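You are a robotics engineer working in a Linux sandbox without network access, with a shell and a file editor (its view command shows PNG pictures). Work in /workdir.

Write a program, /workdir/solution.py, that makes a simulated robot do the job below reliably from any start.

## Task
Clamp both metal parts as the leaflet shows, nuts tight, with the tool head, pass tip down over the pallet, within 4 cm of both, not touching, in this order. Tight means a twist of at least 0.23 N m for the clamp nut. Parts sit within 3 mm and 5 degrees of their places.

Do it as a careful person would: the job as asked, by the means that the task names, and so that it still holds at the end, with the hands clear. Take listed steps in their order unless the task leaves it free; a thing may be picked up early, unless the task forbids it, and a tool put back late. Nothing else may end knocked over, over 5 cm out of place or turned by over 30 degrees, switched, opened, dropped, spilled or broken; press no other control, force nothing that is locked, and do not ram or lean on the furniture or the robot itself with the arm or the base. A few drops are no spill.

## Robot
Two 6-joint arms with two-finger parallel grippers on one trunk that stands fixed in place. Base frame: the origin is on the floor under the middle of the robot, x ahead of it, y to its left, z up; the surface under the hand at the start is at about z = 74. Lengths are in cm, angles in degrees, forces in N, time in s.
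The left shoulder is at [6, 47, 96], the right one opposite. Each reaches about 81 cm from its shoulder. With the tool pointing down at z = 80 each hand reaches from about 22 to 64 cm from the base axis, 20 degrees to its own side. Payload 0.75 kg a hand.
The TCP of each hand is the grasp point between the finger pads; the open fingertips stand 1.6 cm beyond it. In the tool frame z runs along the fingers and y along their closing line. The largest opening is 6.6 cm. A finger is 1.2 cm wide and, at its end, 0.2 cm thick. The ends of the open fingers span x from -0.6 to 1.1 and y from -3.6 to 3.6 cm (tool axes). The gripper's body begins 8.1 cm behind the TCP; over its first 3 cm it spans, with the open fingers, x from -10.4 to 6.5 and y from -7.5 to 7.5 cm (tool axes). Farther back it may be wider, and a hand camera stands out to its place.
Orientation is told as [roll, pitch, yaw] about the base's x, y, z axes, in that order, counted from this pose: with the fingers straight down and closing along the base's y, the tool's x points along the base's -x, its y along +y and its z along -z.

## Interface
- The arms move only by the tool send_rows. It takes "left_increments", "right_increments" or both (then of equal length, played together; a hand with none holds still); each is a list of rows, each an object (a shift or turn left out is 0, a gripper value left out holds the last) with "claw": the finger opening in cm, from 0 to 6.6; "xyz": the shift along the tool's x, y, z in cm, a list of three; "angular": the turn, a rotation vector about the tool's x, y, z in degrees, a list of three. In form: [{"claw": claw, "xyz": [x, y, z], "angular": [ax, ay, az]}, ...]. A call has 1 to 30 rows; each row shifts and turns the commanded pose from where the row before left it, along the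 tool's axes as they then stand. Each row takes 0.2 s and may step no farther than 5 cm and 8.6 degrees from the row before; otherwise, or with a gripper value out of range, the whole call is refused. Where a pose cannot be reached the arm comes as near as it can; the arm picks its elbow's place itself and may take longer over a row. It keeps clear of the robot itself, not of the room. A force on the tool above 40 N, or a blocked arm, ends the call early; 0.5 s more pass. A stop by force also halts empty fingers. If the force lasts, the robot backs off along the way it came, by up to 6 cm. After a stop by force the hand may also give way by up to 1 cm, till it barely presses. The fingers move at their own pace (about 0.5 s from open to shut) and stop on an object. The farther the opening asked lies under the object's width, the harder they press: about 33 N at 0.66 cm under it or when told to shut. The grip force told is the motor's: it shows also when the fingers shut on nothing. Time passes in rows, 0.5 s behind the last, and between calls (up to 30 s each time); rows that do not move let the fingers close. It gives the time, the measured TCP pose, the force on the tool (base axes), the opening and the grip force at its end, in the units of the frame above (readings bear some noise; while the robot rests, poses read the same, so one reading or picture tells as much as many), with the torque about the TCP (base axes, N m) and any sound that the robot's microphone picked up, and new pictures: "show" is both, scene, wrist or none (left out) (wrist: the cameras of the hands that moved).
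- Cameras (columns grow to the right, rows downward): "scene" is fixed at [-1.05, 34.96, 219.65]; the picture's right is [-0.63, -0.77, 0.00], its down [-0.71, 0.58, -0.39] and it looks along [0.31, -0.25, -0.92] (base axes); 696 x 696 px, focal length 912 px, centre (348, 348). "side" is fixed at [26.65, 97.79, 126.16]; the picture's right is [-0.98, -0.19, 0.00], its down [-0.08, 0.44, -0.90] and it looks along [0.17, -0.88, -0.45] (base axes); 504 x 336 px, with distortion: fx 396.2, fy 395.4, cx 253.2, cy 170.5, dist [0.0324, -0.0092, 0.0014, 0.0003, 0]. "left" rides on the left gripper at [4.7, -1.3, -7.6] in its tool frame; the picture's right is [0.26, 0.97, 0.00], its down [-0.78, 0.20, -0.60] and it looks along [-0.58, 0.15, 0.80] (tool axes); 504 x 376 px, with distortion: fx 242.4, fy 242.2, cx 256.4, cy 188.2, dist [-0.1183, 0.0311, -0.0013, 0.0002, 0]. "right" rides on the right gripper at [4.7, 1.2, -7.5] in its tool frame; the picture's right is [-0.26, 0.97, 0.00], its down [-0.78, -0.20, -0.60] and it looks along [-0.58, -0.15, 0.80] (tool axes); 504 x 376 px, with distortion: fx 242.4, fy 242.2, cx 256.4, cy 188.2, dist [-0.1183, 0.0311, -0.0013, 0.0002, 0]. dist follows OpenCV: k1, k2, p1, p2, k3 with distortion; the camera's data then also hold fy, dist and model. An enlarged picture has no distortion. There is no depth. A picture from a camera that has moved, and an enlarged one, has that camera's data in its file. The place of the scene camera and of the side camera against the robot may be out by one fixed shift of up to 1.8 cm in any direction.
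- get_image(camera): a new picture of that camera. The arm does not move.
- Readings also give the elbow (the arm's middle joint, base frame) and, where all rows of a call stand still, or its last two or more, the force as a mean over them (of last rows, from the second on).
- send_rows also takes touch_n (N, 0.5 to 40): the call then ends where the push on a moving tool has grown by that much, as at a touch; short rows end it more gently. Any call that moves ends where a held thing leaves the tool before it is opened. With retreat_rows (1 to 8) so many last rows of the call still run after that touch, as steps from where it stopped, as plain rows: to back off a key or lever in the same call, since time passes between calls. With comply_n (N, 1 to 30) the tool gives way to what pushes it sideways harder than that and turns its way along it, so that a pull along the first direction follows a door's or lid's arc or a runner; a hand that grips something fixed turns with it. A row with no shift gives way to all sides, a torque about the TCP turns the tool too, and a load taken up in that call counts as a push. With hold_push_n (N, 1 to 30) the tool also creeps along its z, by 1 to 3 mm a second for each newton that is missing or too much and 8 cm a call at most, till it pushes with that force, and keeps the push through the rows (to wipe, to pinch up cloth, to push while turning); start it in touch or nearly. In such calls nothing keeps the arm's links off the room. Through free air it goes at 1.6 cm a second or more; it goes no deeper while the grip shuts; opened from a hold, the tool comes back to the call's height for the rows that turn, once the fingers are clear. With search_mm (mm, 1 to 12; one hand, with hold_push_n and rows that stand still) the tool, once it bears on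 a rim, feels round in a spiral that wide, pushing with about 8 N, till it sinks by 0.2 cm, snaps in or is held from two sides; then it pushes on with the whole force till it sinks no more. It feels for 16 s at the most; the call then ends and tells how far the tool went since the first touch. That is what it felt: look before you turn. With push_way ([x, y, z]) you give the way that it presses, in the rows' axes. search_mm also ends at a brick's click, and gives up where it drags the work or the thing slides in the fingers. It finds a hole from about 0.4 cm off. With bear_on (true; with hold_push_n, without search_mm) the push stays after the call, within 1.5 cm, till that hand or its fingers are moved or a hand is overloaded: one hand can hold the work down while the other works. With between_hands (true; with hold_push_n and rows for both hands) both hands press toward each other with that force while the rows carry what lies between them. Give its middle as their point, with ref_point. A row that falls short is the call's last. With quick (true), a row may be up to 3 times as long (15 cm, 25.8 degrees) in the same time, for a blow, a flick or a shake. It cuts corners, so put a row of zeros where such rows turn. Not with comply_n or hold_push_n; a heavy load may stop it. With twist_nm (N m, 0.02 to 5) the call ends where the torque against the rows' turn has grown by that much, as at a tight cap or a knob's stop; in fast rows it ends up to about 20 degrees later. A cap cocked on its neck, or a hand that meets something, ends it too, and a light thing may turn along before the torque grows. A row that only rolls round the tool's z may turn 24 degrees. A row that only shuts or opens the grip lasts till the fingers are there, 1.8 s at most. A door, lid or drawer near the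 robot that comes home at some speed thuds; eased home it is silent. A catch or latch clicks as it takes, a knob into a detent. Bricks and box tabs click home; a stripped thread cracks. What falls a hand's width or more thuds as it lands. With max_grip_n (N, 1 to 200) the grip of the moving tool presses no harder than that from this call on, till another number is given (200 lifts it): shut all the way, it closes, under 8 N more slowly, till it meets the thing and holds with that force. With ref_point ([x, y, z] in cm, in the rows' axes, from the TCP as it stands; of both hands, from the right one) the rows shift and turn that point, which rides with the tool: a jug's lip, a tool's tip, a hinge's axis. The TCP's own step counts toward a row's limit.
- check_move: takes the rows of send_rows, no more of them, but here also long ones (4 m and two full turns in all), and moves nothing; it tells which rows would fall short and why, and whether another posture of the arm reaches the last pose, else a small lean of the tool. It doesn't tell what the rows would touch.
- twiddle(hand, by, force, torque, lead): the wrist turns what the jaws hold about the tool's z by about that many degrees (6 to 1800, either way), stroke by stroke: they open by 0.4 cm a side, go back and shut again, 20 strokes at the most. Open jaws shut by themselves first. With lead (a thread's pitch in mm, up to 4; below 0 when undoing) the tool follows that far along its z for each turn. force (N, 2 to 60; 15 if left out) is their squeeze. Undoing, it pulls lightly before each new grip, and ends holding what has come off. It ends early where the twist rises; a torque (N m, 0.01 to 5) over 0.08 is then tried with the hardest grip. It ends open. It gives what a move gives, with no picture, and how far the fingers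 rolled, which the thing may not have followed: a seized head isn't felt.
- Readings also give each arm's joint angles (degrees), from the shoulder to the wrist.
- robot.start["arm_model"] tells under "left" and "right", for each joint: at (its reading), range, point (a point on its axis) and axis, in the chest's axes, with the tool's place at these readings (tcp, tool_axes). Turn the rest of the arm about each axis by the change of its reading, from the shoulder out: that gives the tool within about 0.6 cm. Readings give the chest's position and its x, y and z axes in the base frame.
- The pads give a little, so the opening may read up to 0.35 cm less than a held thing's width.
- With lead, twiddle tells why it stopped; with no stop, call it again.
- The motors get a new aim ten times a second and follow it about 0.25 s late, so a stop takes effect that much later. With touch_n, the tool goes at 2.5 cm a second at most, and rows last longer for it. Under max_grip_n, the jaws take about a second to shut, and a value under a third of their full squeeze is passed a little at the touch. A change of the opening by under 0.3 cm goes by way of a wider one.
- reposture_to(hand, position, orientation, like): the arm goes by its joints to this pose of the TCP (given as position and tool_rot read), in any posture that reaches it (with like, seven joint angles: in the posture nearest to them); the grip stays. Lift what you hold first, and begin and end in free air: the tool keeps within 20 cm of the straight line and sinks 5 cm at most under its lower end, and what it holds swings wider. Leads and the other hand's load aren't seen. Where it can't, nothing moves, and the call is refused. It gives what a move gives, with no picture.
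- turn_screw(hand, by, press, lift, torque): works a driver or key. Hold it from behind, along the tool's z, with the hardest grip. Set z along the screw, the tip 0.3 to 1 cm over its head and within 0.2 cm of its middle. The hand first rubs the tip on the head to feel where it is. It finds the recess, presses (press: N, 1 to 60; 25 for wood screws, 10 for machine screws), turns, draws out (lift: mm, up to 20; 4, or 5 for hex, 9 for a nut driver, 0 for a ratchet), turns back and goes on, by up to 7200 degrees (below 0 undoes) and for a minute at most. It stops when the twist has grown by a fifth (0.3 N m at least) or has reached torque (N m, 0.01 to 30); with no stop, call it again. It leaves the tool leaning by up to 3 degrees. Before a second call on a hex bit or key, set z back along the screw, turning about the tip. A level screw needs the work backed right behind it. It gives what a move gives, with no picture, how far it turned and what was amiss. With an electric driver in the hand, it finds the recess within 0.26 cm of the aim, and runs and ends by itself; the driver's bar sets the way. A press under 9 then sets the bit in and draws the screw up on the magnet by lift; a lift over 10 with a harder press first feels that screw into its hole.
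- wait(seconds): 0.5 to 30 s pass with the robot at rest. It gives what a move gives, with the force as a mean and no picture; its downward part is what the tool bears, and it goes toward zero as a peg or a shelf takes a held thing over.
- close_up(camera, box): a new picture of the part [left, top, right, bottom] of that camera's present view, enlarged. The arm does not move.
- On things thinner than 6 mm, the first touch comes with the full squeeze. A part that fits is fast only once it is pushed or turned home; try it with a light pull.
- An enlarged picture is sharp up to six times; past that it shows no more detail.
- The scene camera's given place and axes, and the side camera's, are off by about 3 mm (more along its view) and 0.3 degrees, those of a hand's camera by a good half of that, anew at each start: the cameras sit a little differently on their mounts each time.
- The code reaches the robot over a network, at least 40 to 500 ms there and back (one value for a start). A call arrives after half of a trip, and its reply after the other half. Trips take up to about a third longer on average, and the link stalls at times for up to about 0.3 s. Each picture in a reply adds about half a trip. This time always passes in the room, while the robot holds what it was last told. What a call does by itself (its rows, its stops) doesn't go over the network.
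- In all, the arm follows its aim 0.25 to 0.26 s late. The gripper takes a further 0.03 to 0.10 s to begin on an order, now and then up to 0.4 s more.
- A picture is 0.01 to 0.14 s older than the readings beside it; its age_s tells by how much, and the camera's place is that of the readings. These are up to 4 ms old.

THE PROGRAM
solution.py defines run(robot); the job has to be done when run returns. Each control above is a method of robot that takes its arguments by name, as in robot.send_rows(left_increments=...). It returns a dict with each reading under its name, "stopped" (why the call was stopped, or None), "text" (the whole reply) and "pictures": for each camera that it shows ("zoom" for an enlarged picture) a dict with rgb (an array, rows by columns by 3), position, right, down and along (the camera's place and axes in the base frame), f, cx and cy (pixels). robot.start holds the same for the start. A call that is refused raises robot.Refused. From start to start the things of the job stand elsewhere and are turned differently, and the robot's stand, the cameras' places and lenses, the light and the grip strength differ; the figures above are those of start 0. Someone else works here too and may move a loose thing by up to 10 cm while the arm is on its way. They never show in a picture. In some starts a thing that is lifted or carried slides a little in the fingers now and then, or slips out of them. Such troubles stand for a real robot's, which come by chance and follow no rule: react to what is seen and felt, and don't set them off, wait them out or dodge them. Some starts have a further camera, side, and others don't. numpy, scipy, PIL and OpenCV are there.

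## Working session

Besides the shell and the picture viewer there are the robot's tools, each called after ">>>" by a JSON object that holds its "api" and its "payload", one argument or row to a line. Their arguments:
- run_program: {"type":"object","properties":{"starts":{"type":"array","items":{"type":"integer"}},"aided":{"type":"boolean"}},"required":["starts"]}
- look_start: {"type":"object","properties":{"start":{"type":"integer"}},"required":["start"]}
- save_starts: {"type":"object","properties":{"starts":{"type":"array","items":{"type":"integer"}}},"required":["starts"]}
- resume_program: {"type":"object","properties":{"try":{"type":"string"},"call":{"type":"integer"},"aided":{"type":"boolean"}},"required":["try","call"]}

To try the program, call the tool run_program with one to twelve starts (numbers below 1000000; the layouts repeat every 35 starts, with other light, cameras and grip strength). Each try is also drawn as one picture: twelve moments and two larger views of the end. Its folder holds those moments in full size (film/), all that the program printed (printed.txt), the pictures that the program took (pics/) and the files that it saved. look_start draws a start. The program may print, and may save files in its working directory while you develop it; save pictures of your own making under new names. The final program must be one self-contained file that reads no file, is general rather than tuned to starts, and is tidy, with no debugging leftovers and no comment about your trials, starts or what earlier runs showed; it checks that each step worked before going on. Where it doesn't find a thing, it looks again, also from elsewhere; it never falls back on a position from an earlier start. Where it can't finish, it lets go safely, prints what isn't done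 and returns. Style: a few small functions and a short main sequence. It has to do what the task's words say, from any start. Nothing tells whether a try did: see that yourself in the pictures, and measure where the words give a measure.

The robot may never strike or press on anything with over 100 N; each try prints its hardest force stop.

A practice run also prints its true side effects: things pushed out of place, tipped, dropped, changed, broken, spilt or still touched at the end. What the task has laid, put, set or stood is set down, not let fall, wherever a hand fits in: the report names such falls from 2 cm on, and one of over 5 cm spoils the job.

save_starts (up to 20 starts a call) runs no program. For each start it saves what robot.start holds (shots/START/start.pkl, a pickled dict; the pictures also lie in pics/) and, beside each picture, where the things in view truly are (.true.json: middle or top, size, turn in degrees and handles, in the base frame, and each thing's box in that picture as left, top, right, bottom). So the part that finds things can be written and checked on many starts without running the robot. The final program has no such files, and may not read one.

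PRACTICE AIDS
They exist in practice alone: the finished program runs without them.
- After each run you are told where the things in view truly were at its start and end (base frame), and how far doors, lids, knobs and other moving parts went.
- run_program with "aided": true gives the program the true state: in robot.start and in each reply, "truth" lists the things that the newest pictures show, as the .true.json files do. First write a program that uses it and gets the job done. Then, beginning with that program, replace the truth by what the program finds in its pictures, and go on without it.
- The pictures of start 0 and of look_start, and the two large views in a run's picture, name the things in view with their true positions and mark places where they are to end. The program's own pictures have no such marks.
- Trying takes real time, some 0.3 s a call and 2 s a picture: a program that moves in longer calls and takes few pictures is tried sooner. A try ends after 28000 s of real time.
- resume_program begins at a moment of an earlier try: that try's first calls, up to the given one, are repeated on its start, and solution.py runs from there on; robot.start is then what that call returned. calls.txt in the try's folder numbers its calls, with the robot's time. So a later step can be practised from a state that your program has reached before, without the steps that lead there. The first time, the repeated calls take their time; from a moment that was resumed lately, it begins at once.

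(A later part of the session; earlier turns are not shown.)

```bash
cd /workdir; cut -c1-150 runs/003_start0/printed.txt | head -68; ls runs/003_start0/pics
```

```text
/workdir/runs/003_start0 ['.link', 'solution.py', 'printed.txt', 'pics'] 2
right cmd [ 30. -45. 105.] err [ 0.33  0.18 -0.1 ] [ 0.6 -0.1  0.1] F [10.8, 0.7, 4.3] q [4.6, -21.8, 0.0, 114.0, 0.6, 87.6, 4.4] 2.4 None 2.6
left cmd [38. 15. 95.] err [-0.16 -0.27  0.82] [-0.6 -0.6 -0.2] F [1.2, -2.9, 5.4] q [45.4, 19.7, 0.0, 82.6, 0.0, 76.8, 45.2] 3.5 None 1.2
time_s: 3.5
left_position: [37.84, 14.73, 95.82]
left_tool_rot: [-0.6, -0.6, -0.2]
left_wrist_force: [1.2, -2.9, 5.4]
left_wrist_torque: [0.19, 0.34, 0.04]
left_grip_width: 6.59
left_finger_force: 0.1
left_joint angles: [45.4, 19.7, 0.0, 82.6, 0.0, 76.8, 45.2]
left_elbow: [17.09, 35.79, 122.21]
right_position: [30.31, -44.92, 104.9]
right_tool_rot: [0.6, -0.1, 0.0]
right_wrist_force: [12.3, 2.4, 3.9]
right_wrist_torque: [-0.03, -0.29, -0.01]
right_grip_width: 6.59
right_finger_force: 0.0
right_joint angles: [4.4, -21.8, 0.0, 114.1, 0.6, 87.6, 4.3]
right_elbow: [0.39, -47.39, 126.1]
left joints allow a turn about the tool's z of: [220.0, -130.0]
chest position: [0.01, 0.0, 96.0]
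chest axes: [[1.0, 0.0, 0.0], [0.0, 1.0, 0.0], [0.0, 0.0, 1.0]]
left cmd [38. 15. 95.] err [-0.1  -0.24  0.72] [-0.6 -0.6 -0.2] F [0.8, -4.0, 6.3] q [45.3, 19.8, 0.0, 82.7, 0.0, 76.6, 45.1] 4.3 None 0.8
left cmd [38. 15. 95.] err [-0.11 -0.2   0.64] [-0.5 -0.6 -0.2] F [1.3, -1.2, 5.5] q [45.3, 19.8, 0.0, 82.8, 0.0, 76.6, 45.1] 5.9 None 1.4
left cmd [38.15 15.   95.  ] err [-0.2  -0.17  0.57] [-0.5 -0.5 -0.2] F [-5.3, 3.0, 2.3] q [45.2, 19.9, 0.0, 82.8, 0.0, 76.6, 45.0] 6.6 None 1.4
left cmd [38.3 15.  95. ] err [-0.24 -0.05  0.45] [-0.4 -0.4 -0.2] F [-6.8, 5.6, 1.1] q [45.0, 20.1, 0.0, 82.8, 0.0, 76.6, 44.8] 7.4 None 1.0
left cmd [38.45 15.   95.  ] err [-0.32 -0.03  0.35] [-0.3 -0.3 -0.2] F [-11.8, 11.2, -3.1] q [44.9, 20.3, 0.0, 82.7, 0.0, 76.6, 44.7] 8.2 None 0.9
left cmd [38.6 15.  95. ] err [-0.31 -0.07  0.34] [-0.3 -0.4 -0.2] F [-12.2, 12.3, -3.3] q [44.8, 20.6, 0.0, 82.3, 0.0, 76.7, 44.6] 8.9 None 0.9
left cmd [38.75 15.   95.  ] err [-0.32 -0.02  0.29] [-0.3 -0.4 -0.2] F [-12.8, 10.3, -3.3] q [44.7, 20.7, 0.0, 82.1, 0.0, 76.7, 44.4] 9.7 None 0.7
left cmd [38.9 15.  95. ] err [-0.3  -0.09  0.23] [-0.3 -0.4 -0.2] F [-12.7, 10.8, -4.9] q [44.6, 21.1, 0.0, 81.7, 0.0, 76.8, 44.3] 10.4 None 0.7
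left cmd [39.05 15.   95.  ] err [-0.3  -0.06  0.25] [-0.3 -0.4 -0.2] F [-13.2, 11.6, -4.4] q [44.4, 21.2, 0.0, 81.5, 0.0, 76.9, 44.2] 11.2 None 0.9
left cmd [39.2 15.  95. ] err [-0.2  -0.02  0.31] [-0.3 -0.4 -0.2] F [-13.3, 10.9, -3.5] q [44.2, 21.5, 0.0, 80.9, 0.0, 77.1, 43.9] 12.0 None 1.7
left cmd [39.05 15.   95.  ] err [-0.04 -0.02  0.31] [-0.3 -0.4 -0.2] F [-5.4, 4.8, -1.2] q [44.2, 21.5, 0.0, 80.9, 0.0, 77.1, 43.9] 12.7 None 1.0
left cmd [38.9 15.  95. ] err [0.1  0.   0.28] [-0.3 -0.4 -0.2] F [6.2, -4.5, 5.3] q [44.2, 21.5, 0.0, 81.0, 0.0, 77.1, 43.9] 13.5 None 1.0
left cmd [38.75 15.   95.  ] err [ 0.19 -0.04  0.23] [-0.2 -0.3 -0.2] F [6.8, -5.4, 4.9] q [44.3, 21.5, 0.0, 81.1, 0.0, 77.1, 44.0] 14.2 None 1.0
left cmd [38.6 15.  95. ] err [0.09 0.   0.  ] [ 0.   0.  -0.2] F [8.4, -6.7, 3.3] q [44.4, 21.5, 0.0, 81.6, 0.0, 77.0, 44.1] 15.0 None 0.9
left cmd [38.45 15.   95.  ] err [ 0.12  0.   -0.13] [ 0.2  0.1 -0.2] F [8.0, -6.7, 4.6] q [44.5, 21.5, 0.0, 81.8, 0.0, 76.9, 44.3] 15.8 None 1.0
left cmd [38.3 15.  95. ] err [ 0.1   0.01 -0.27] [ 0.3  0.2 -0.2] F [7.8, -6.8, 1.1] q [44.6, 21.5, 0.0, 82.1, 0.0, 76.8, 44.4] 16.5 None 1.0
left cmd [38.15 15.   95.  ] err [ 0.17  0.02 -0.38] [ 0.2  0.5 -0.1] F [11.2, -10.5, 3.1] q [44.6, 21.5, 0.0, 82.3, 0.2, 76.8, 44.4] 17.3 None 1.7
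left cmd [38. 15. 95.] err [ 0.15  0.03 -0.49] [ 0.4  0.6 -0.2] F [12.3, -10.8, 2.7] q [44.8, 21.4, 0.0, 82.6, 0.2, 76.8, 44.5] 18.1 None 1.1
left cmd [38.   15.15 95.  ] err [ 0.06 -0.04 -0.66] [ 0.6  0.8 -0.2] F [12.3, -12.6, 2.5] q [44.8, 21.4, 0.0, 82.9, 0.2, 76.6, 44.5] 18.8 None 0.7
left cmd [38.  15.3 95. ] err [ 0.   -0.17 -0.75] [ 0.6  0.9 -0.2] F [11.8, -14.0, 1.7] q [44.8, 21.4, 0.0, 83.1, 0.2, 76.6, 44.5] 19.6 None 0.7
left cmd [38.   15.45 95.  ] err [-0.06 -0.07 -0.84] [ 0.7  1.  -0.2] F [13.1, -13.3, 1.3] q [44.6, 21.2, 0.0, 83.6, 0.2, 76.4, 44.3] 20.3 None 0.8
left cmd [38.  15.6 95. ] err [-0.05 -0.08 -0.88] [ 0.8  1.  -0.2] F [12.6, -13.9, 1.2] q [44.5, 21.0, 0.0, 84.0, 0.2, 76.3, 44.2] 21.1 None 0.7
left cmd [38.   15.75 95.  ] err [-0.05 -0.1  -0.84] [ 0.7  1.  -0.2] F [12.6, -13.1, 1.6] q [44.4, 20.8, 0.0, 84.2, 0.2, 76.2, 44.0] 21.9 None 0.8
left cmd [38.  15.9 95. ] err [-0.01 -0.14 -0.86] [ 0.7  1.  -0.2] F [12.3, -13.7, 0.8] q [44.2, 20.7, 0.0, 84.5, 0.2, 76.0, 43.9] 22.6 None 1.5
left cmd [38.   16.05 95.  ] err [-0.02 -0.21 -0.86] [ 0.7  1.  -0.2] F [12.6, -12.4, 0.4] q [44.2, 20.5, 0.0, 84.7, 0.2, 75.9, 43.9] 23.4 None 1.1
left cmd [38.  16.2 95. ] err [-0.05 -0.18 -0.79] [ 0.7  1.  -0.2] F [12.2, -12.4, 1.4] q [44.0, 20.2, 0.0, 85.1, 0.2, 75.9, 43.7] 24.1 None 0.9
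left cmd [38.   16.05 95.  ] err [-0.05 -0.02 -0.78] [ 0.7  1.  -0.2] F [5.0, -6.2, -2.5] q [44.0, 20.2, 0.0, 85.1, 0.2, 75.9, 43.7] 24.9 None 0.7
left cmd [38.  15.9 95. ] err [-0.05  0.12 -0.77] [ 0.6  0.9 -0.2] F [4.4, -4.0, -2.6] q [44.0, 20.2, 0.0, 85.1, 0.2, 75.9, 43.7] 25.7 None 0.7
left cmd [38.   15.75 95.  ] err [-0.05  0.26 -0.74] [ 0.6  0.9 -0.2] F [-0.6, 1.1, -3.7] q [44.0, 20.1, 0.0, 85.1, 0.2, 75.9, 43.7] 26.4 None 0.9
left cmd [38.  15.6 95. ] err [-0.03  0.24 -0.56] [ 0.4  0.7 -0.2] F [-4.9, 5.3, -6.1] q [44.2, 20.1, 0.0, 84.8, 0.2, 75.9, 43.8] 27.2 None 0.7
left cmd [38.   15.45 95.  ] err [-0.01  0.25 -0.43] [ 0.2  0.5 -0.2] F [-6.3, 7.1, -6.5] q [44.3, 20.1, 0.0, 84.5, 0.2, 75.9, 44.0] 28.0 None 1.6
left cmd [38.  15.3 95. ] err [-0.05  0.24 -0.29] [ 0.1  0.4 -0.2] F [-7.2, 7.5, -5.7] q [44.5, 20.1, 0.0, 84.3, 0.2, 76.0, 44.2] 28.7 None 0.9
left cmd [38.   15.15 95.  ] err [-0.03  0.21 -0.17] [ 0.   0.2 -0.2] F [-9.0, 10.5, -6.1] q [44.6, 20.1, 0.0, 84.0, 0.2, 76.1, 44.3] 29.5 None 1.1
left cmd [38. 15. 95.] err [-0.08  0.25 -0.05] [-0.2  0.1 -0.2] F [-8.7, 10.2, -4.3] q [44.7, 20.1, 0.0, 83.8, 0.2, 76.1, 44.4] 30.2 None 0.8
left cmd [38.   15.   95.15] err [-0.04  0.2  -0.03] [-0.2  0.1 -0.2] F [-9.4, 9.6, -4.3] q [44.7, 20.1, 0.0, 83.4, 0.2, 76.5, 44.5] 31.0 None 0.7
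left cmd [38.  15.  95.3] err [-0.06  0.21 -0.14] [-0.1  0.2 -0.2] F [-8.8, 9.7, -4.8] q [44.8, 20.1, 0.0, 83.3, 0.2, 76.6, 44.5] 31.8 None 0.8
left cmd [38.   15.   95.45] err [-0.05  0.21 -0.15] [ 0.   0.3 -0.2] F [-8.0, 8.8, -5.1] q [44.8, 20.1, 0.0, 83.0, 0.2, 77.0, 44.5] 32.5 None 0.7
left cmd [38.  15.  95.6] err [-0.07  0.2  -0.2 ] [ 0.   0.3 -0.2] F [-8.4, 9.5, -5.0] q [44.8, 20.2, 0.0, 82.9, 0.2, 77.2, 44.5] 33.3 None 1.6
left cmd [38.   15.   95.75] err [-0.06  0.18 -0.26] [ 0.1  0.4 -0.2] F [-7.6, 7.6, -6.9] q [44.8, 20.2, 0.0, 82.6, 0.3, 77.6, 44.5] 34.1 None 0.9
left cmd [38.  15.  95.9] err [-0.07  0.2  -0.33] [ 0.1  0.4 -0.2] F [-6.9, 6.9, -5.9] q [44.8, 20.2, 0.0, 82.5, 0.3, 77.8, 44.5] 34.8 None 0.9
left cmd [38.   15.   96.05] err [-0.1   0.22 -0.4 ] [ 0.2  0.5 -0.2] F [-6.8, 8.1, -6.5] q [44.8, 20.2, 0.0, 82.3, 0.3, 78.0, 44.5] 35.6 None 0.6
left cmd [38.  15.  96.2] err [-0.11  0.23 -0.53] [ 0.3  0.6 -0.2] F [-5.6, 6.0, -6.1] q [44.8, 20.2, 0.0, 82.3, 0.3, 78.2, 44.5] 36.4 None 0.6
left cmd [38.   15.   96.05] err [-0.08  0.17 -0.31] [ 0.2  0.5 -0.2] F [-7.1, 7.6, -6.2] q [44.8, 20.2, 0.0, 82.2, 0.3, 78.2, 44.5] 37.1 None 0.6
left cmd [38.  15.  95.9] err [-0.08  0.15 -0.15] [ 0.1  0.5 -0.2] F [-1.9, 2.4, -2.2] q [44.8, 20.1, 0.0, 82.1, 0.3, 78.2, 44.5] 37.9 None 0.6
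left cmd [38.   15.   95.75] err [-0.06  0.13  0.02] [ 0.   0.3 -0.2] F [2.1, -2.0, 1.4] q [44.8, 20.1, 0.0, 82.1, 0.3, 78.0, 44.5] 38.6 None 1.3
000_left.json
000_left.png
000_right.json
000_right.png
000_scene.json
000_scene.png
000_side.json
000_side.png
060_left.json
060_left.png
062_left.json
062_left.png
063_left.json
063_left.png
064_left.json
064_left.png
066_left.json
066_left.png
067_left.json
067_left.png
068_zoom.json
068_zoom.png
069_zoom.json
069_zoom.png
070_zoom.json
070_zoom.png
071_left.json
071_left.png
072_scene.json
072_scene.png
```

```bash
cd /workdir; cat > mont.py <<'E'
import sys,cv2,numpy as np
def mont(files,out,cols=3,scale=1.0,labels=True):
    ims=[]
    for f in files:
        im=cv2.imread(f) if isinstance(f,str) else f
        if scale!=1: im=cv2.resize(im,None,fx=scale,fy=scale,interpolation=cv2.INTER_AREA if scale<1 else cv2.INTER_CUBIC)
        if labels and isinstance(f,str): cv2.putText(im,f.split('/')[-1][:-4],(4,14),0,.5,(0,255,255),1)
        ims.append(im)
    h=max(i.shape[0] for i in ims);w=max(i.shape[1] for i in ims)
    rows=(len(ims)+cols-1)//cols
    M=np.zeros((h*rows,w*cols,3),np.uint8)
    for k,i in enumerate(ims): M[k//cols*h:k//cols*h+i.shape[0],k%cols*w:k%cols*w+i.shape[1]]=i
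    cv2.imwrite(out,M)
if __name__=='__main__':
    mont(sys.argv[4:],sys.argv[1],int(sys.argv[2]),float(sys.argv[3]))
E
P=runs/003_start0/pics; python3 mont.py view/a.png 3 1 $P/06{0,2,3,4,6,7}_left.png $P/068_zoom.png $P/069_zoom.png $P/070_zoom.png
```

```text
(no output)
```

View /workdir/view/a.png

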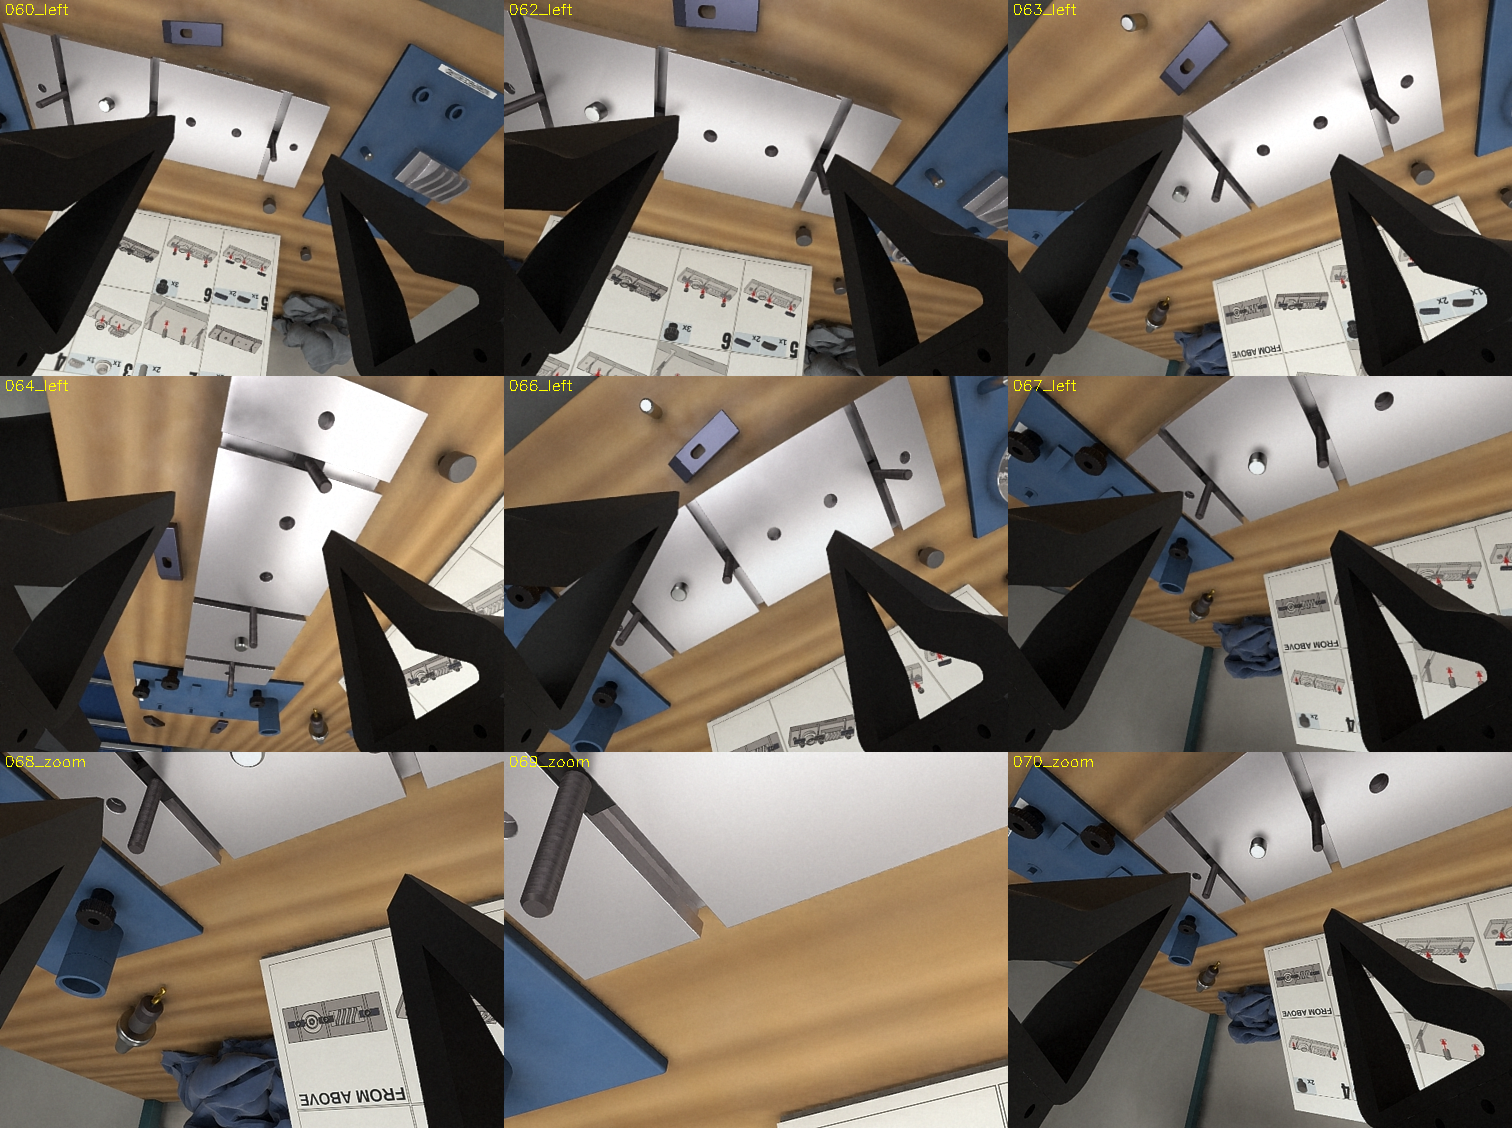

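```bash
cd /workdir
cat > solution.py <<'E'
import pickle, time, os
import numpy as np
from scipy.spatial.transform import Rotation as Rot
R0=np.diag([-1.,1,-1])
def rot(rpy): return Rot.from_euler('xyz',rpy,degrees=True).as_matrix()@R0
def lean(h,p,a,roll=0):
    az=np.arctan2(p[1]-(47 if h=='left' else -47),p[0]-6)
    return Rot.from_euler('z',az).as_matrix()@rot([0,-a,0])@Rot.from_euler('z',roll,degrees=True).as_matrix()
class Arm:
    def __init__(s,robot,h):
        s.r=robot;s.h=h;s.p=np.array(robot.start[h+'_position']);s.R=rot(robot.start[h+'_tool_rot'])
    def go(s,p,R=None,step=4.5,hold=0,**k):
        p=np.array(p,float);R=s.R if R is None else R
        rv=Rot.from_matrix(s.R.T@R).as_rotvec()
        n=int(max(1,np.ceil(np.linalg.norm(p-s.p)/step),np.ceil(np.degrees(np.linalg.norm(rv))/8)))
        rows=[];Rc=s.R
        for i in range(n):
            rows.append({'xyz':list(Rc.T@(p-s.p)/n),'angular':list(np.degrees(rv)/n)})
            Rc=Rc@Rot.from_rotvec(rv/n).as_matrix()
        rows+=[{}]*hold
        o=s.r.send_rows(**{s.h+'_increments':rows},**k)
        s.p=p;s.R=R
        return o
def run(robot):
    t0=time.time()
    log=[]
    L=Arm(robot,'left');Rr=Arm(robot,'right')
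    T={t['name']+str(i):t for i,t in enumerate(robot.start['truth'])}
    pal=np.array(T['pallet0']['centre'])
    for A,sg in((L,1),(Rr,-1)):
        p=[14,sg*22,108];A.go(p,lean(A.h,p,0))
    c=robot.get_image(camera='scene')['pictures']['scene']
    for n,t in T.items():
        if 'board' in n: continue
        pts=[np.array(t['centre'])]
        if 'pallet' in n: pts=[pts[0]+[0,d,0] for d in(-13,0,13)]
        for p in pts:
            d=p-c['position'];z=d@c['along'];u=c['cx']+c['f']*d@c['right']/z;v=c['cy']+c['f']*d@c['down']/z
            u,v=np.clip([u,v],58,696-58)
            o=robot.close_up(camera='scene',box=[int(u-58),int(v-58),int(u)+58,int(v)+58])
            log.append((n,t,o['pictures']['zoom']))
    pickle.dump(log,open('zoom.pkl','wb'));log=[]
    print('t',time.time()-t0)
    for A,sg in((L,1),(Rr,-1)):
        for dx,y,z,a,r in [(-8,14,102,0,0),(-4,12,100,-15,0),(-4,16,96,-20,40),(-4,16,96,-20,-40),(-2,12,90,0,0),(-2,12,90,0,50),(-2,12,90,0,-50),(-2,12,90,0,-100),(-2,12,90,0,100),(0,6,90,20,0),(0,2,92,35,0),(-2,25,95,0,30),(-8,25,100,0,60),(-10,10,92,10,0),(-8,14,102,0,0)]:
            p=[min(pal[0],44)+dx,sg*y,z]
            o=A.go(p,lean(A.h,p,a,r*sg),hold=2)
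            o['pictures']=robot.close_up(camera=A.h,box=[0,0,504,376])['pictures']
            log.append((A.h,A.p,A.R,o))
        p=[14,sg*22,108];A.go(p,lean(A.h,p,0))
    pickle.dump((robot.start,log),open('cal.pkl','wb'))
    print('t',time.time()-t0)
E
```

```text
(no output)
```

>>> {"api": "run_program", "payload": {
  "starts": [10,16,5,14,17,9],
  "aided": true
}}

```text
start 10: the program ran to its end; ended at 72 s after 81 calls; force stops 0; side effects: none; picture: runs/004_start10/film.png
truly, at the start (base frame, cm): pallet middle [41.3, -6.3, 77.8], turned -90.0 degrees; dowel pin middle [28.6, 7.6, 75.3], turned 31.0 degrees; dowel pin middle [31.9, 9.9, 75.3], turned -130.0 degrees; tread insert middle [48.7, 45.3, 75.9], turned 106.0 degrees; hub blank middle [41.7, 27.8, 76.7], turned 4.0 degrees; heel post middle [37.1, 35.4, 76.1], turned 0.0 degrees; heel post middle [61.9, 37.8, 75.3], turned -88.0 degrees; long strap middle [57.5, -31.6, 75.4], turned 180.0 degrees; long strap middle [58.0, -7.8, 74.6], turned 42.0 degrees; short strap middle [49.4, -32.2, 75.4], turned -117.0 degrees; clamp nut middle [42.6, -47.2, 76.1], turned 158.0 degrees; clamp nut middle [53.2, -38.7, 76.1], turned -95.0 degrees; clamp nut middle [57.5, -55.3, 75.3], turned -110.0 degrees; tool head middle [53.6, -12.4, 76.1], turned 27.0 degrees; workpiece board middle [43.5, 27.5, 75.0], turned -90.0 degrees; clamp board middle [43.5, -37.5, 77.3], turned -90.0 degrees
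truly, at the end (base frame, cm): pallet middle [41.3, -6.3, 77.8], turned -90.0 degrees; dowel pin middle [28.6, 7.6, 75.3], turned 31.0 degrees; dowel pin middle [31.9, 9.9, 75.3], turned -130.0 degrees; tread insert middle [48.7, 45.3, 75.9], turned 106.0 degrees; hub blank middle [41.7, 27.8, 76.7], turned 4.0 degrees; heel post middle [37.1, 35.4, 76.1], turned 0.0 degrees; heel post middle [61.9, 37.8, 75.3], turned -88.0 degrees; long strap middle [57.5, -31.6, 75.4], turned 180.0 degrees; long strap middle [58.0, -7.8, 74.6], turned 42.0 degrees; short strap middle [49.4, -32.2, 75.4], turned -117.0 degrees; clamp nut middle [42.6, -47.2, 76.1], turned 158.0 degrees; clamp nut middle [53.2, -38.7, 76.1], turned -95.0 degrees; clamp nut middle [57.5, -55.3, 75.3], turned -110.0 degrees; tool head middle [53.6, -12.4, 76.1], turned 27.0 degrees; leaflet middle [73.5, -5.0, 87.3], turned -90.0 degrees; clamp board middle [43.5, -37.5, 77.3], turned -90.0 degrees
t 37.14049196243286
t 160.58654308319092

start 16: the program ran to its end; ended at 107 s after 81 calls; force stops 0; side effects: none; picture: runs/004_start16/film.png
truly, at the start (base frame, cm): pallet middle [46.9, 5.8, 77.8], turned -78.0 degrees; dowel pin middle [60.3, 21.4, 75.3], turned -70.0 degrees; dowel pin middle [40.2, 49.7, 75.3], turned 78.0 degrees; tread insert middle [37.3, 40.7, 76.7], turned 123.0 degrees; hub blank middle [52.2, 37.0, 76.7], turned 22.0 degrees; heel post middle [61.6, 47.7, 75.3], turned -115.0 degrees; heel post middle [60.4, 27.8, 75.3], turned -144.0 degrees; long strap middle [34.2, -20.5, 75.8], turned -117.0 degrees; long strap middle [59.7, -34.3, 75.1], turned 66.0 degrees; short strap middle [60.5, -13.7, 74.6], turned 98.0 degrees; clamp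 nut middle [49.5, -40.4, 75.3], turned 155.0 degrees; clamp nut middle [30.6, -36.9, 76.1], turned 139.0 degrees; clamp nut middle [37.1, -38.9, 75.3], turned 102.0 degrees; tool head middle [48.7, -32.1, 77.1], turned -173.0 degrees; clamp board middle [43.5, -27.5, 77.3], turned -90.0 degrees
truly, at the end (base frame, cm): pallet middle [46.9, 5.8, 77.8], turned -78.0 degrees; dowel pin middle [60.3, 21.4, 75.3], turned -70.0 degrees; dowel pin middle [40.2, 49.7, 75.3], turned 78.0 degrees; tread insert middle [37.3, 40.7, 76.7], turned 123.0 degrees; hub blank middle [52.2, 37.0, 76.7], turned 22.0 degrees; heel post middle [61.6, 47.7, 75.3], turned -115.0 degrees; heel post middle [60.4, 27.8, 75.3], turned -144.0 degrees; long strap middle [34.2, -20.5, 75.8], turned -117.0 degrees; long strap middle [59.7, -34.3, 75.1], turned 66.0 degrees; short strap middle [60.5, -13.7, 74.6], turned 98.0 degrees; clamp nut middle [49.5, -40.4, 75.3], turned 155.0 degrees; clamp nut middle [30.6, -36.9, 76.1], turned 139.0 degrees; clamp nut middle [37.1, -38.9, 75.3], turned 102.0 degrees; tool head middle [48.7, -32.1, 77.1], turned -173.0 degrees; clamp board middle [43.5, -27.5, 77.3], turned -90.0 degrees; leaflet middle [73.5, 5.0, 87.3], turned -90.0 degrees
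t 44.3506965637207
t 201.54759883880615

start 5: the program ran to its end; ended at 80 s after 81 calls; force stops 1, the hardest at 40 N; side effects: none; picture: runs/004_start5/film.png
truly, at the start (base frame, cm): pallet middle [43.5, 5.0, 77.8], turned -90.0 degrees; dowel pin middle [42.8, 48.4, 75.3], turned -80.0 degrees; dowel pin middle [54.3, 22.7, 75.3], turned -138.0 degrees; tread insert middle [41.6, 32.3, 76.7], turned 113.0 degrees; hub blank middle [59.8, 50.1, 76.4], turned -102.0 degrees; heel post middle [32.8, 41.3, 76.1], turned 90.0 degrees; heel post middle [49.7, 25.5, 75.1], turned -1.0 degrees; long strap middle [54.3, -11.9, 74.6], turned -99.0 degrees; long strap middle [47.7, -21.5, 75.8], turned 160.0 degrees; short strap middle [30.7, -22.4, 75.7], turned 148.0 degrees; clamp nut middle [35.1, -31.4, 76.1], turned 77.0 degrees; clamp nut middle [59.7, -17.9, 75.3], turned -158.0 degrees; clamp nut middle [34.3, -11.8, 75.3], turned 176.0 degrees; tool head middle [31.0, -31.0, 77.1], turned 11.0 degrees; clamp board middle [43.5, -27.5, 77.3], turned -90.0 degrees; workpiece board middle [43.5, 37.5, 75.0], turned -90.0 degrees
truly, at the end (base frame, cm): pallet middle [43.5, 5.0, 77.8], turned -90.0 degrees; dowel pin middle [42.8, 48.4, 75.3], turned -80.0 degrees; dowel pin middle [54.3, 22.7, 75.3], turned -138.0 degrees; tread insert middle [41.6, 32.3, 76.7], turned 113.0 degrees; hub blank middle [59.8, 50.1, 76.4], turned -102.0 degrees; heel post middle [32.8, 41.3, 76.1], turned 90.0 degrees; heel post middle [49.7, 25.5, 75.1], turned -1.0 degrees; long strap middle [54.3, -11.9, 74.6], turned -99.0 degrees; long strap middle [47.7, -21.5, 75.8], turned 160.0 degrees; short strap middle [30.7, -22.4, 75.7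], turned 148.0 degrees; clamp nut middle [35.1, -31.4, 76.1], turned 77.0 degrees; clamp nut middle [59.7, -17.9, 75.3], turned -158.0 degrees; clamp nut middle [34.3, -11.8, 75.3], turned 176.0 degrees; tool head middle [31.0, -31.0, 77.1], turned 11.0 degrees; clamp board middle [43.5, -27.5, 77.3], turned -90.0 degrees; leaflet middle [73.5, 5.0, 87.3], turned -90.0 degrees
t 38.74801802635193
t 165.5333456993103

start 14: the program ran to its end; ended at 94 s after 81 calls; force stops 2, the hardest at 40 N; side effects: none; picture: runs/004_start14/film.png
truly, at the start (base frame, cm): pallet middle [45.2, 10.2, 77.8], turned -87.0 degrees; dowel pin middle [59.2, 33.1, 75.3], turned -147.0 degrees; dowel pin middle [56.1, 19.6, 75.3], turned -90.0 degrees; tread insert middle [58.4, 40.4, 76.7], turned -174.0 degrees; hub blank middle [65.6, 51.9, 75.9], turned 129.0 degrees; heel post middle [56.5, 25.6, 75.3], turned 178.0 degrees; heel post middle [29.2, 44.9, 76.1], turned 38.0 degrees; long strap middle [30.4, 15.2, 74.6], turned 146.0 degrees; long strap middle [38.5, -32.4, 75.3], turned 120.0 degrees; short strap middle [43.0, -14.9, 75.4], turned -114.0 degrees; clamp nut middle [68.2, -16.0, 75.3], turned -123.0 degrees; clamp nut middle [59.7, -24.7, 75.3], turned -87.0 degrees; clamp nut middle [33.0, -4.1, 75.3], turned 56.0 degrees; tool head middle [50.8, -14.0, 76.8], turned 113.0 degrees; workpiece board middle [43.5, 42.5, 75.0], turned -90.0 degrees
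truly, at the end (base frame, cm): pallet middle [45.2, 10.2, 77.8], turned -87.0 degrees; dowel pin middle [59.2, 33.1, 75.3], turned -147.0 degrees; dowel pin middle [56.1, 19.6, 75.3], turned -90.0 degrees; tread insert middle [58.4, 40.4, 76.7], turned -174.0 degrees; hub blank middle [65.6, 51.9, 75.9], turned 129.0 degrees; heel post middle [56.5, 25.6, 75.3], turned 178.0 degrees; heel post middle [29.2, 44.9, 76.1], turned 38.0 degrees; long strap middle [30.4, 15.2, 74.6], turned 146.0 degrees; long strap middle [38.5, -32.4, 75.3], turned 120.0 degrees; short strap middle [43.0, -14.9, 75.4], turned -114.0 degrees; clamp nut middle [68.2, -16.0, 75.3], turned -123.0 degrees; clamp nut middle [59.7, -24.7, 75.3], turned -87.0 degrees; clamp nut middle [33.0, -4.1, 75.3], turned 56.0 degrees; tool head middle [50.8, -14.0, 76.8], turned 113.0 degrees; clamp board middle [42.3, -21.9, 77.3], turned -92.0 degrees; leaflet middle [73.5, 10.0, 87.3], turned -90.0 degrees
t 40.53640127182007
t 187.64962148666382

start 17: the program ran to its end; ended at 76 s after 81 calls; force stops 0; side effects: none; picture: runs/004_start17/film.png
truly, at the start (base frame, cm): pallet middle [48.8, 1.1, 77.8], turned -85.0 degrees; dowel pin middle [62.2, 0.9, 75.3], turned -113.0 degrees; dowel pin middle [57.1, 45.6, 75.3], turned -113.0 degrees; tread insert middle [46.5, 31.0, 76.7], turned -90.0 degrees; hub blank middle [71.9, 30.6, 75.9], turned 156.0 degrees; heel post middle [38.9, 39.0, 76.1], turned 53.0 degrees; heel post middle [60.1, 32.8, 76.1], turned 119.0 degrees; long strap middle [46.0, -44.6, 75.1], turned -136.0 degrees; long strap middle [65.5, -32.0, 75.1], turned -65.0 degrees; short strap middle [37.0, -30.4, 75.8], turned -90.0 degrees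; clamp nut middle [64.4, -18.2, 75.3], turned 11.0 degrees; clamp nut middle [33.5, -1.1, 75.3], turned 37.0 degrees; clamp nut middle [53.6, -36.8, 76.1], turned -5.0 degrees; tool head middle [54.6, -24.7, 77.1], turned 140.0 degrees; clamp board middle [48.5, -32.5, 77.3], turned -90.0 degrees; workpiece board middle [48.5, 32.5, 75.0], turned -90.0 degrees
truly, at the end (base frame, cm): pallet middle [48.8, 1.1, 77.8], turned -85.0 degrees; dowel pin middle [62.2, 0.9, 75.3], turned -113.0 degrees; dowel pin middle [57.1, 45.6, 75.3], turned -113.0 degrees; tread insert middle [46.5, 31.0, 76.7], turned -90.0 degrees; hub blank middle [71.9, 30.6, 75.9], turned 156.0 degrees; heel post middle [38.9, 39.0, 76.1], turned 53.0 degrees; heel post middle [60.1, 32.8, 76.1], turned 119.0 degrees; long strap middle [46.0, -44.6, 75.1], turned -136.0 degrees; long strap middle [65.5, -32.0, 75.1], turned -65.0 degrees; short strap middle [37.0, -30.4, 75.8], turned -90.0 degrees; clamp nut middle [64.4, -18.2, 75.3], turned 11.0 degrees; clamp nut middle [33.5, -1.1, 75.3], turned 37.0 degrees; clamp nut middle [53.6, -36.8, 76.1], turned -5.0 degrees; tool head middle [54.6, -24.7, 77.1], turned 140.0 degrees; clamp board middle [48.5, -32.5, 77.3], turned -90.0 degrees; leaflet middle [78.4, -0.9, 87.3], turned -90.0 degrees
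t 33.063233613967896
t 163.986581325531

start 9: the program ran to its end; ended at 78 s after 81 calls; force stops 1, the hardest at 40 N; side effects: none; picture: runs/004_start9/film.png
truly, at the start (base frame, cm): pallet middle [42.1, -4.9, 77.8], turned -91.0 degrees; dowel pin middle [26.6, 25.6, 74.6], turned -90.0 degrees; dowel pin middle [30.0, 8.4, 75.3], turned -29.0 degrees; tread insert middle [59.1, 36.4, 76.6], turned 159.0 degrees; hub blank middle [44.9, 39.3, 76.5], turned -104.0 degrees; heel post middle [31.8, -0.6, 75.3], turned 154.0 degrees; heel post middle [72.6, 23.5, 75.3], turned -31.0 degrees; long strap middle [59.0, -34.2, 75.4], turned -50.0 degrees; long strap middle [46.3, -34.3, 75.9], turned 109.0 degrees; short strap middle [50.1, -51.1, 75.0], turned 83.0 degrees; clamp nut middle [55.3, -24.6, 75.3], turned -85.0 degrees; clamp nut middle [35.1, -32.7, 76.1], turned -46.0 degrees; clamp nut middle [34.4, -41.3, 76.1], turned -70.0 degrees; tool head middle [61.9, -10.0, 76.1], turned 7.0 degrees; clamp board middle [44.3, -38.7, 77.3], turned -86.0 degrees; workpiece board middle [43.5, 27.5, 75.0], turned -90.0 degrees
truly, at the end (base frame, cm): pallet middle [42.1, -4.9, 77.8], turned -91.0 degrees; dowel pin middle [26.6, 25.6, 74.6], turned -90.0 degrees; dowel pin middle [30.0, 8.4, 75.3], turned -29.0 degrees; tread insert middle [59.1, 36.4, 76.6], turned 159.0 degrees; hub blank middle [44.9, 39.3, 76.5], turned -104.0 degrees; heel post middle [31.8, -0.6, 75.3], turned 154.0 degrees; heel post middle [72.6, 23.5, 75.3], turned -31.0 degrees; long strap middle [59.0, -34.2, 75.4], turned -50.0 degrees; long strap middle [46.3, -34.3, 75.9], turned 109.0 degrees; short strap middle [50.1, -51.1, 75.0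], turned 83.0 degrees; clamp nut middle [55.3, -24.6, 75.3], turned -85.0 degrees; clamp nut middle [35.1, -32.7, 76.1], turned -46.0 degrees; clamp nut middle [34.4, -41.3, 76.1], turned -70.0 degrees; tool head middle [61.9, -10.0, 76.1], turned 7.0 degrees; leaflet middle [73.5, -5.0, 87.3], turned -90.0 degrees; clamp board middle [44.3, -38.7, 77.3], turned -86.0 degrees
t 35.10697889328003
t 172.03327083587646
```

```bash
cd /workdir; ls runs; tail -n 3 runs/*/printed.txt | cut -c1-100 | tail -24
```

```text
001_start0
003_start0
004_start10
004_start14
004_start16
004_start17
004_start5
004_start9

==> runs/004_start10/printed.txt <==
t 37.14049196243286
t 160.58654308319092

==> runs/004_start14/printed.txt <==
t 40.53640127182007
t 187.64962148666382

==> runs/004_start16/printed.txt <==
t 44.3506965637207
t 201.54759883880615

==> runs/004_start17/printed.txt <==
t 33.063233613967896
t 163.986581325531

==> runs/004_start5/printed.txt <==
t 38.74801802635193
t 165.5333456993103

==> runs/004_start9/printed.txt <==
t 35.10697889328003
t 172.03327083587646
```

```bash
cd /workdir; cat > /tmp/a.py <<'E'
import pickle,cv2,numpy as np
from mont import mont
for s in (5,14,9):
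    st,log=pickle.load(open(f'runs/004_start{s}/cal.pkl','rb'))
    for h,p,R,o in log:
        if o['stopped']: print(s,h,p,o['stopped'],o[h+'_position'],o[h+'_wrist_force'],o[h+'_joint angles'],o['text'][-300:] if s==9 else '')
Z={s:pickle.load(open(f'runs/004_start{s}/zoom.pkl','rb')) for s in (10,16,5,14,17,9)}
def crop(p,t,half):
    d=np.array(t['centre'])-p['position'];z=d@p['along'];u=p['cx']+p['f']*d@p['right']/z;v=p['cy']+p['f']*d@p['down']/z
    r=half*p['f']/z
    M=np.array([[150/r,0,150-u*150/r],[0,150/r,150-v*150/r]])
    im=cv2.warpAffine(p['rgb'][:,:,::-1],M,(300,300),flags=cv2.INTER_AREA)
    return (255*(im/255)**.7).astype(np.uint8)
ims=[]
for k,h in (('dowel',3),('heel',3),('nut',3.2),('long',4.5),('short',4.5)):
    c=[(s,n,t,p) for s in (10,16,5,14,9) for n,t,p in Z[s] if k in n]
    seen=set()
    for s,n,t,p in c:
        if s in seen: continue
        seen.add(s); 
        if k=='nut' and s==5: t,p=[(t,p) for n,t,p in Z[5] if 'nut' in n][2]
        if k=='heel' and s==5: t,p=[(t,p) for n,t,p in Z[5] if 'heel' in n][1]
        ims.append(crop(p,t,h))
mont(ims,'view/a.png',5)
E
PYTHONPATH=. python3 /tmp/a.py
```

```text
Traceback (most recent call last):
  File "/tmp/a.py", line 1, in <module>
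    import pickle,cv2,numpy as np
ModuleNotFoundError: No module named 'cv2'
```

View /workdir/view/a.png

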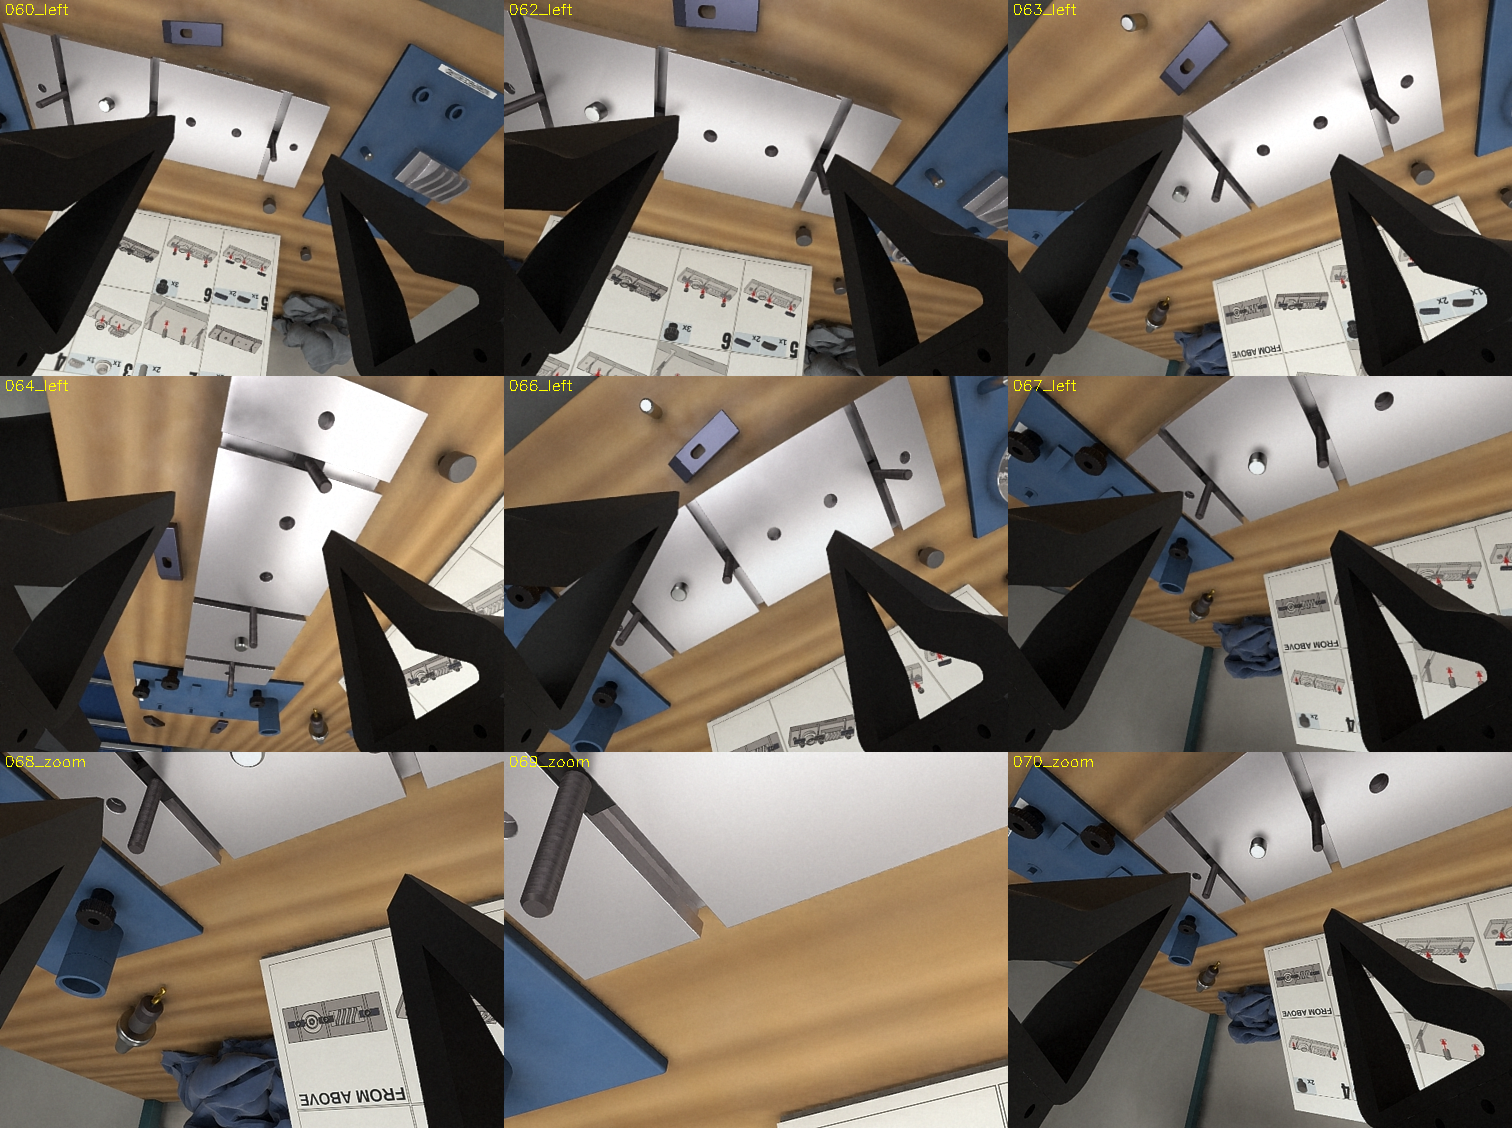

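```bash
cd /workdir; python3 - < /tmp/a.py
```

```text
5 right [ 41.5 -25.   95. ] stopped in row 5 (right hand): the force on the tool passed its limit at 40 N (the readings are from after the stop) (hand on the other arm); the commanded pose is now the measured one [43.94, -7.63, 98.61] [4.9, 3.9, -0.6] [47.4, 35.4, 0.0, 52.0, -3.8, 85.5, 171.6] 
14 right [ 40. -12. 100.] stopped in row 4 (right hand): the force on the tool passed its limit at 40 N (the readings are from after the stop) (hand on the other arm); the commanded pose is now the measured one [39.48, -11.86, 101.7] [0.5, 0.3, 3.3] [46.8, 39.5, 0.0, 39.4, -1.0, 114.4, -0.4] 
14 right [ 42. -25.  95.] stopped in row 5 (right hand): the force on the tool passed its limit at 40 N (the readings are from after the stop); the commanded pose is now the measured one [43.08, -6.03, 96.6] [18.7, 19.8, 7.2] [49.1, 39.5, 0.0, 48.4, -3.5, 87.5, 172.3] 
9 right [ 40.1 -25.   95. ] stopped in row 4 (right hand): the force on the tool passed its limit at 40 N (the readings are from after the stop) (hand on the other arm); the commanded pose is now the measured one [41.91, -10.06, 94.02] [2.5, 1.7, -0.2] [46.7, 36.4, 0.0, 58.7, -2.3, 87.7, 171.7] , 0.01, 96.01]
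chest axes: [[1.0, 0.0, 0.0], [0.0, 1.0, 0.0], [0.0, 0.0, 1.0]]
stops so far: 1, the hardest at 40 N
stopped in row 4 (right hand): the force on the tool passed its limit at 40 N (the readings are from after the stop) (hand on the other arm); the commanded pose is now the measured one
```

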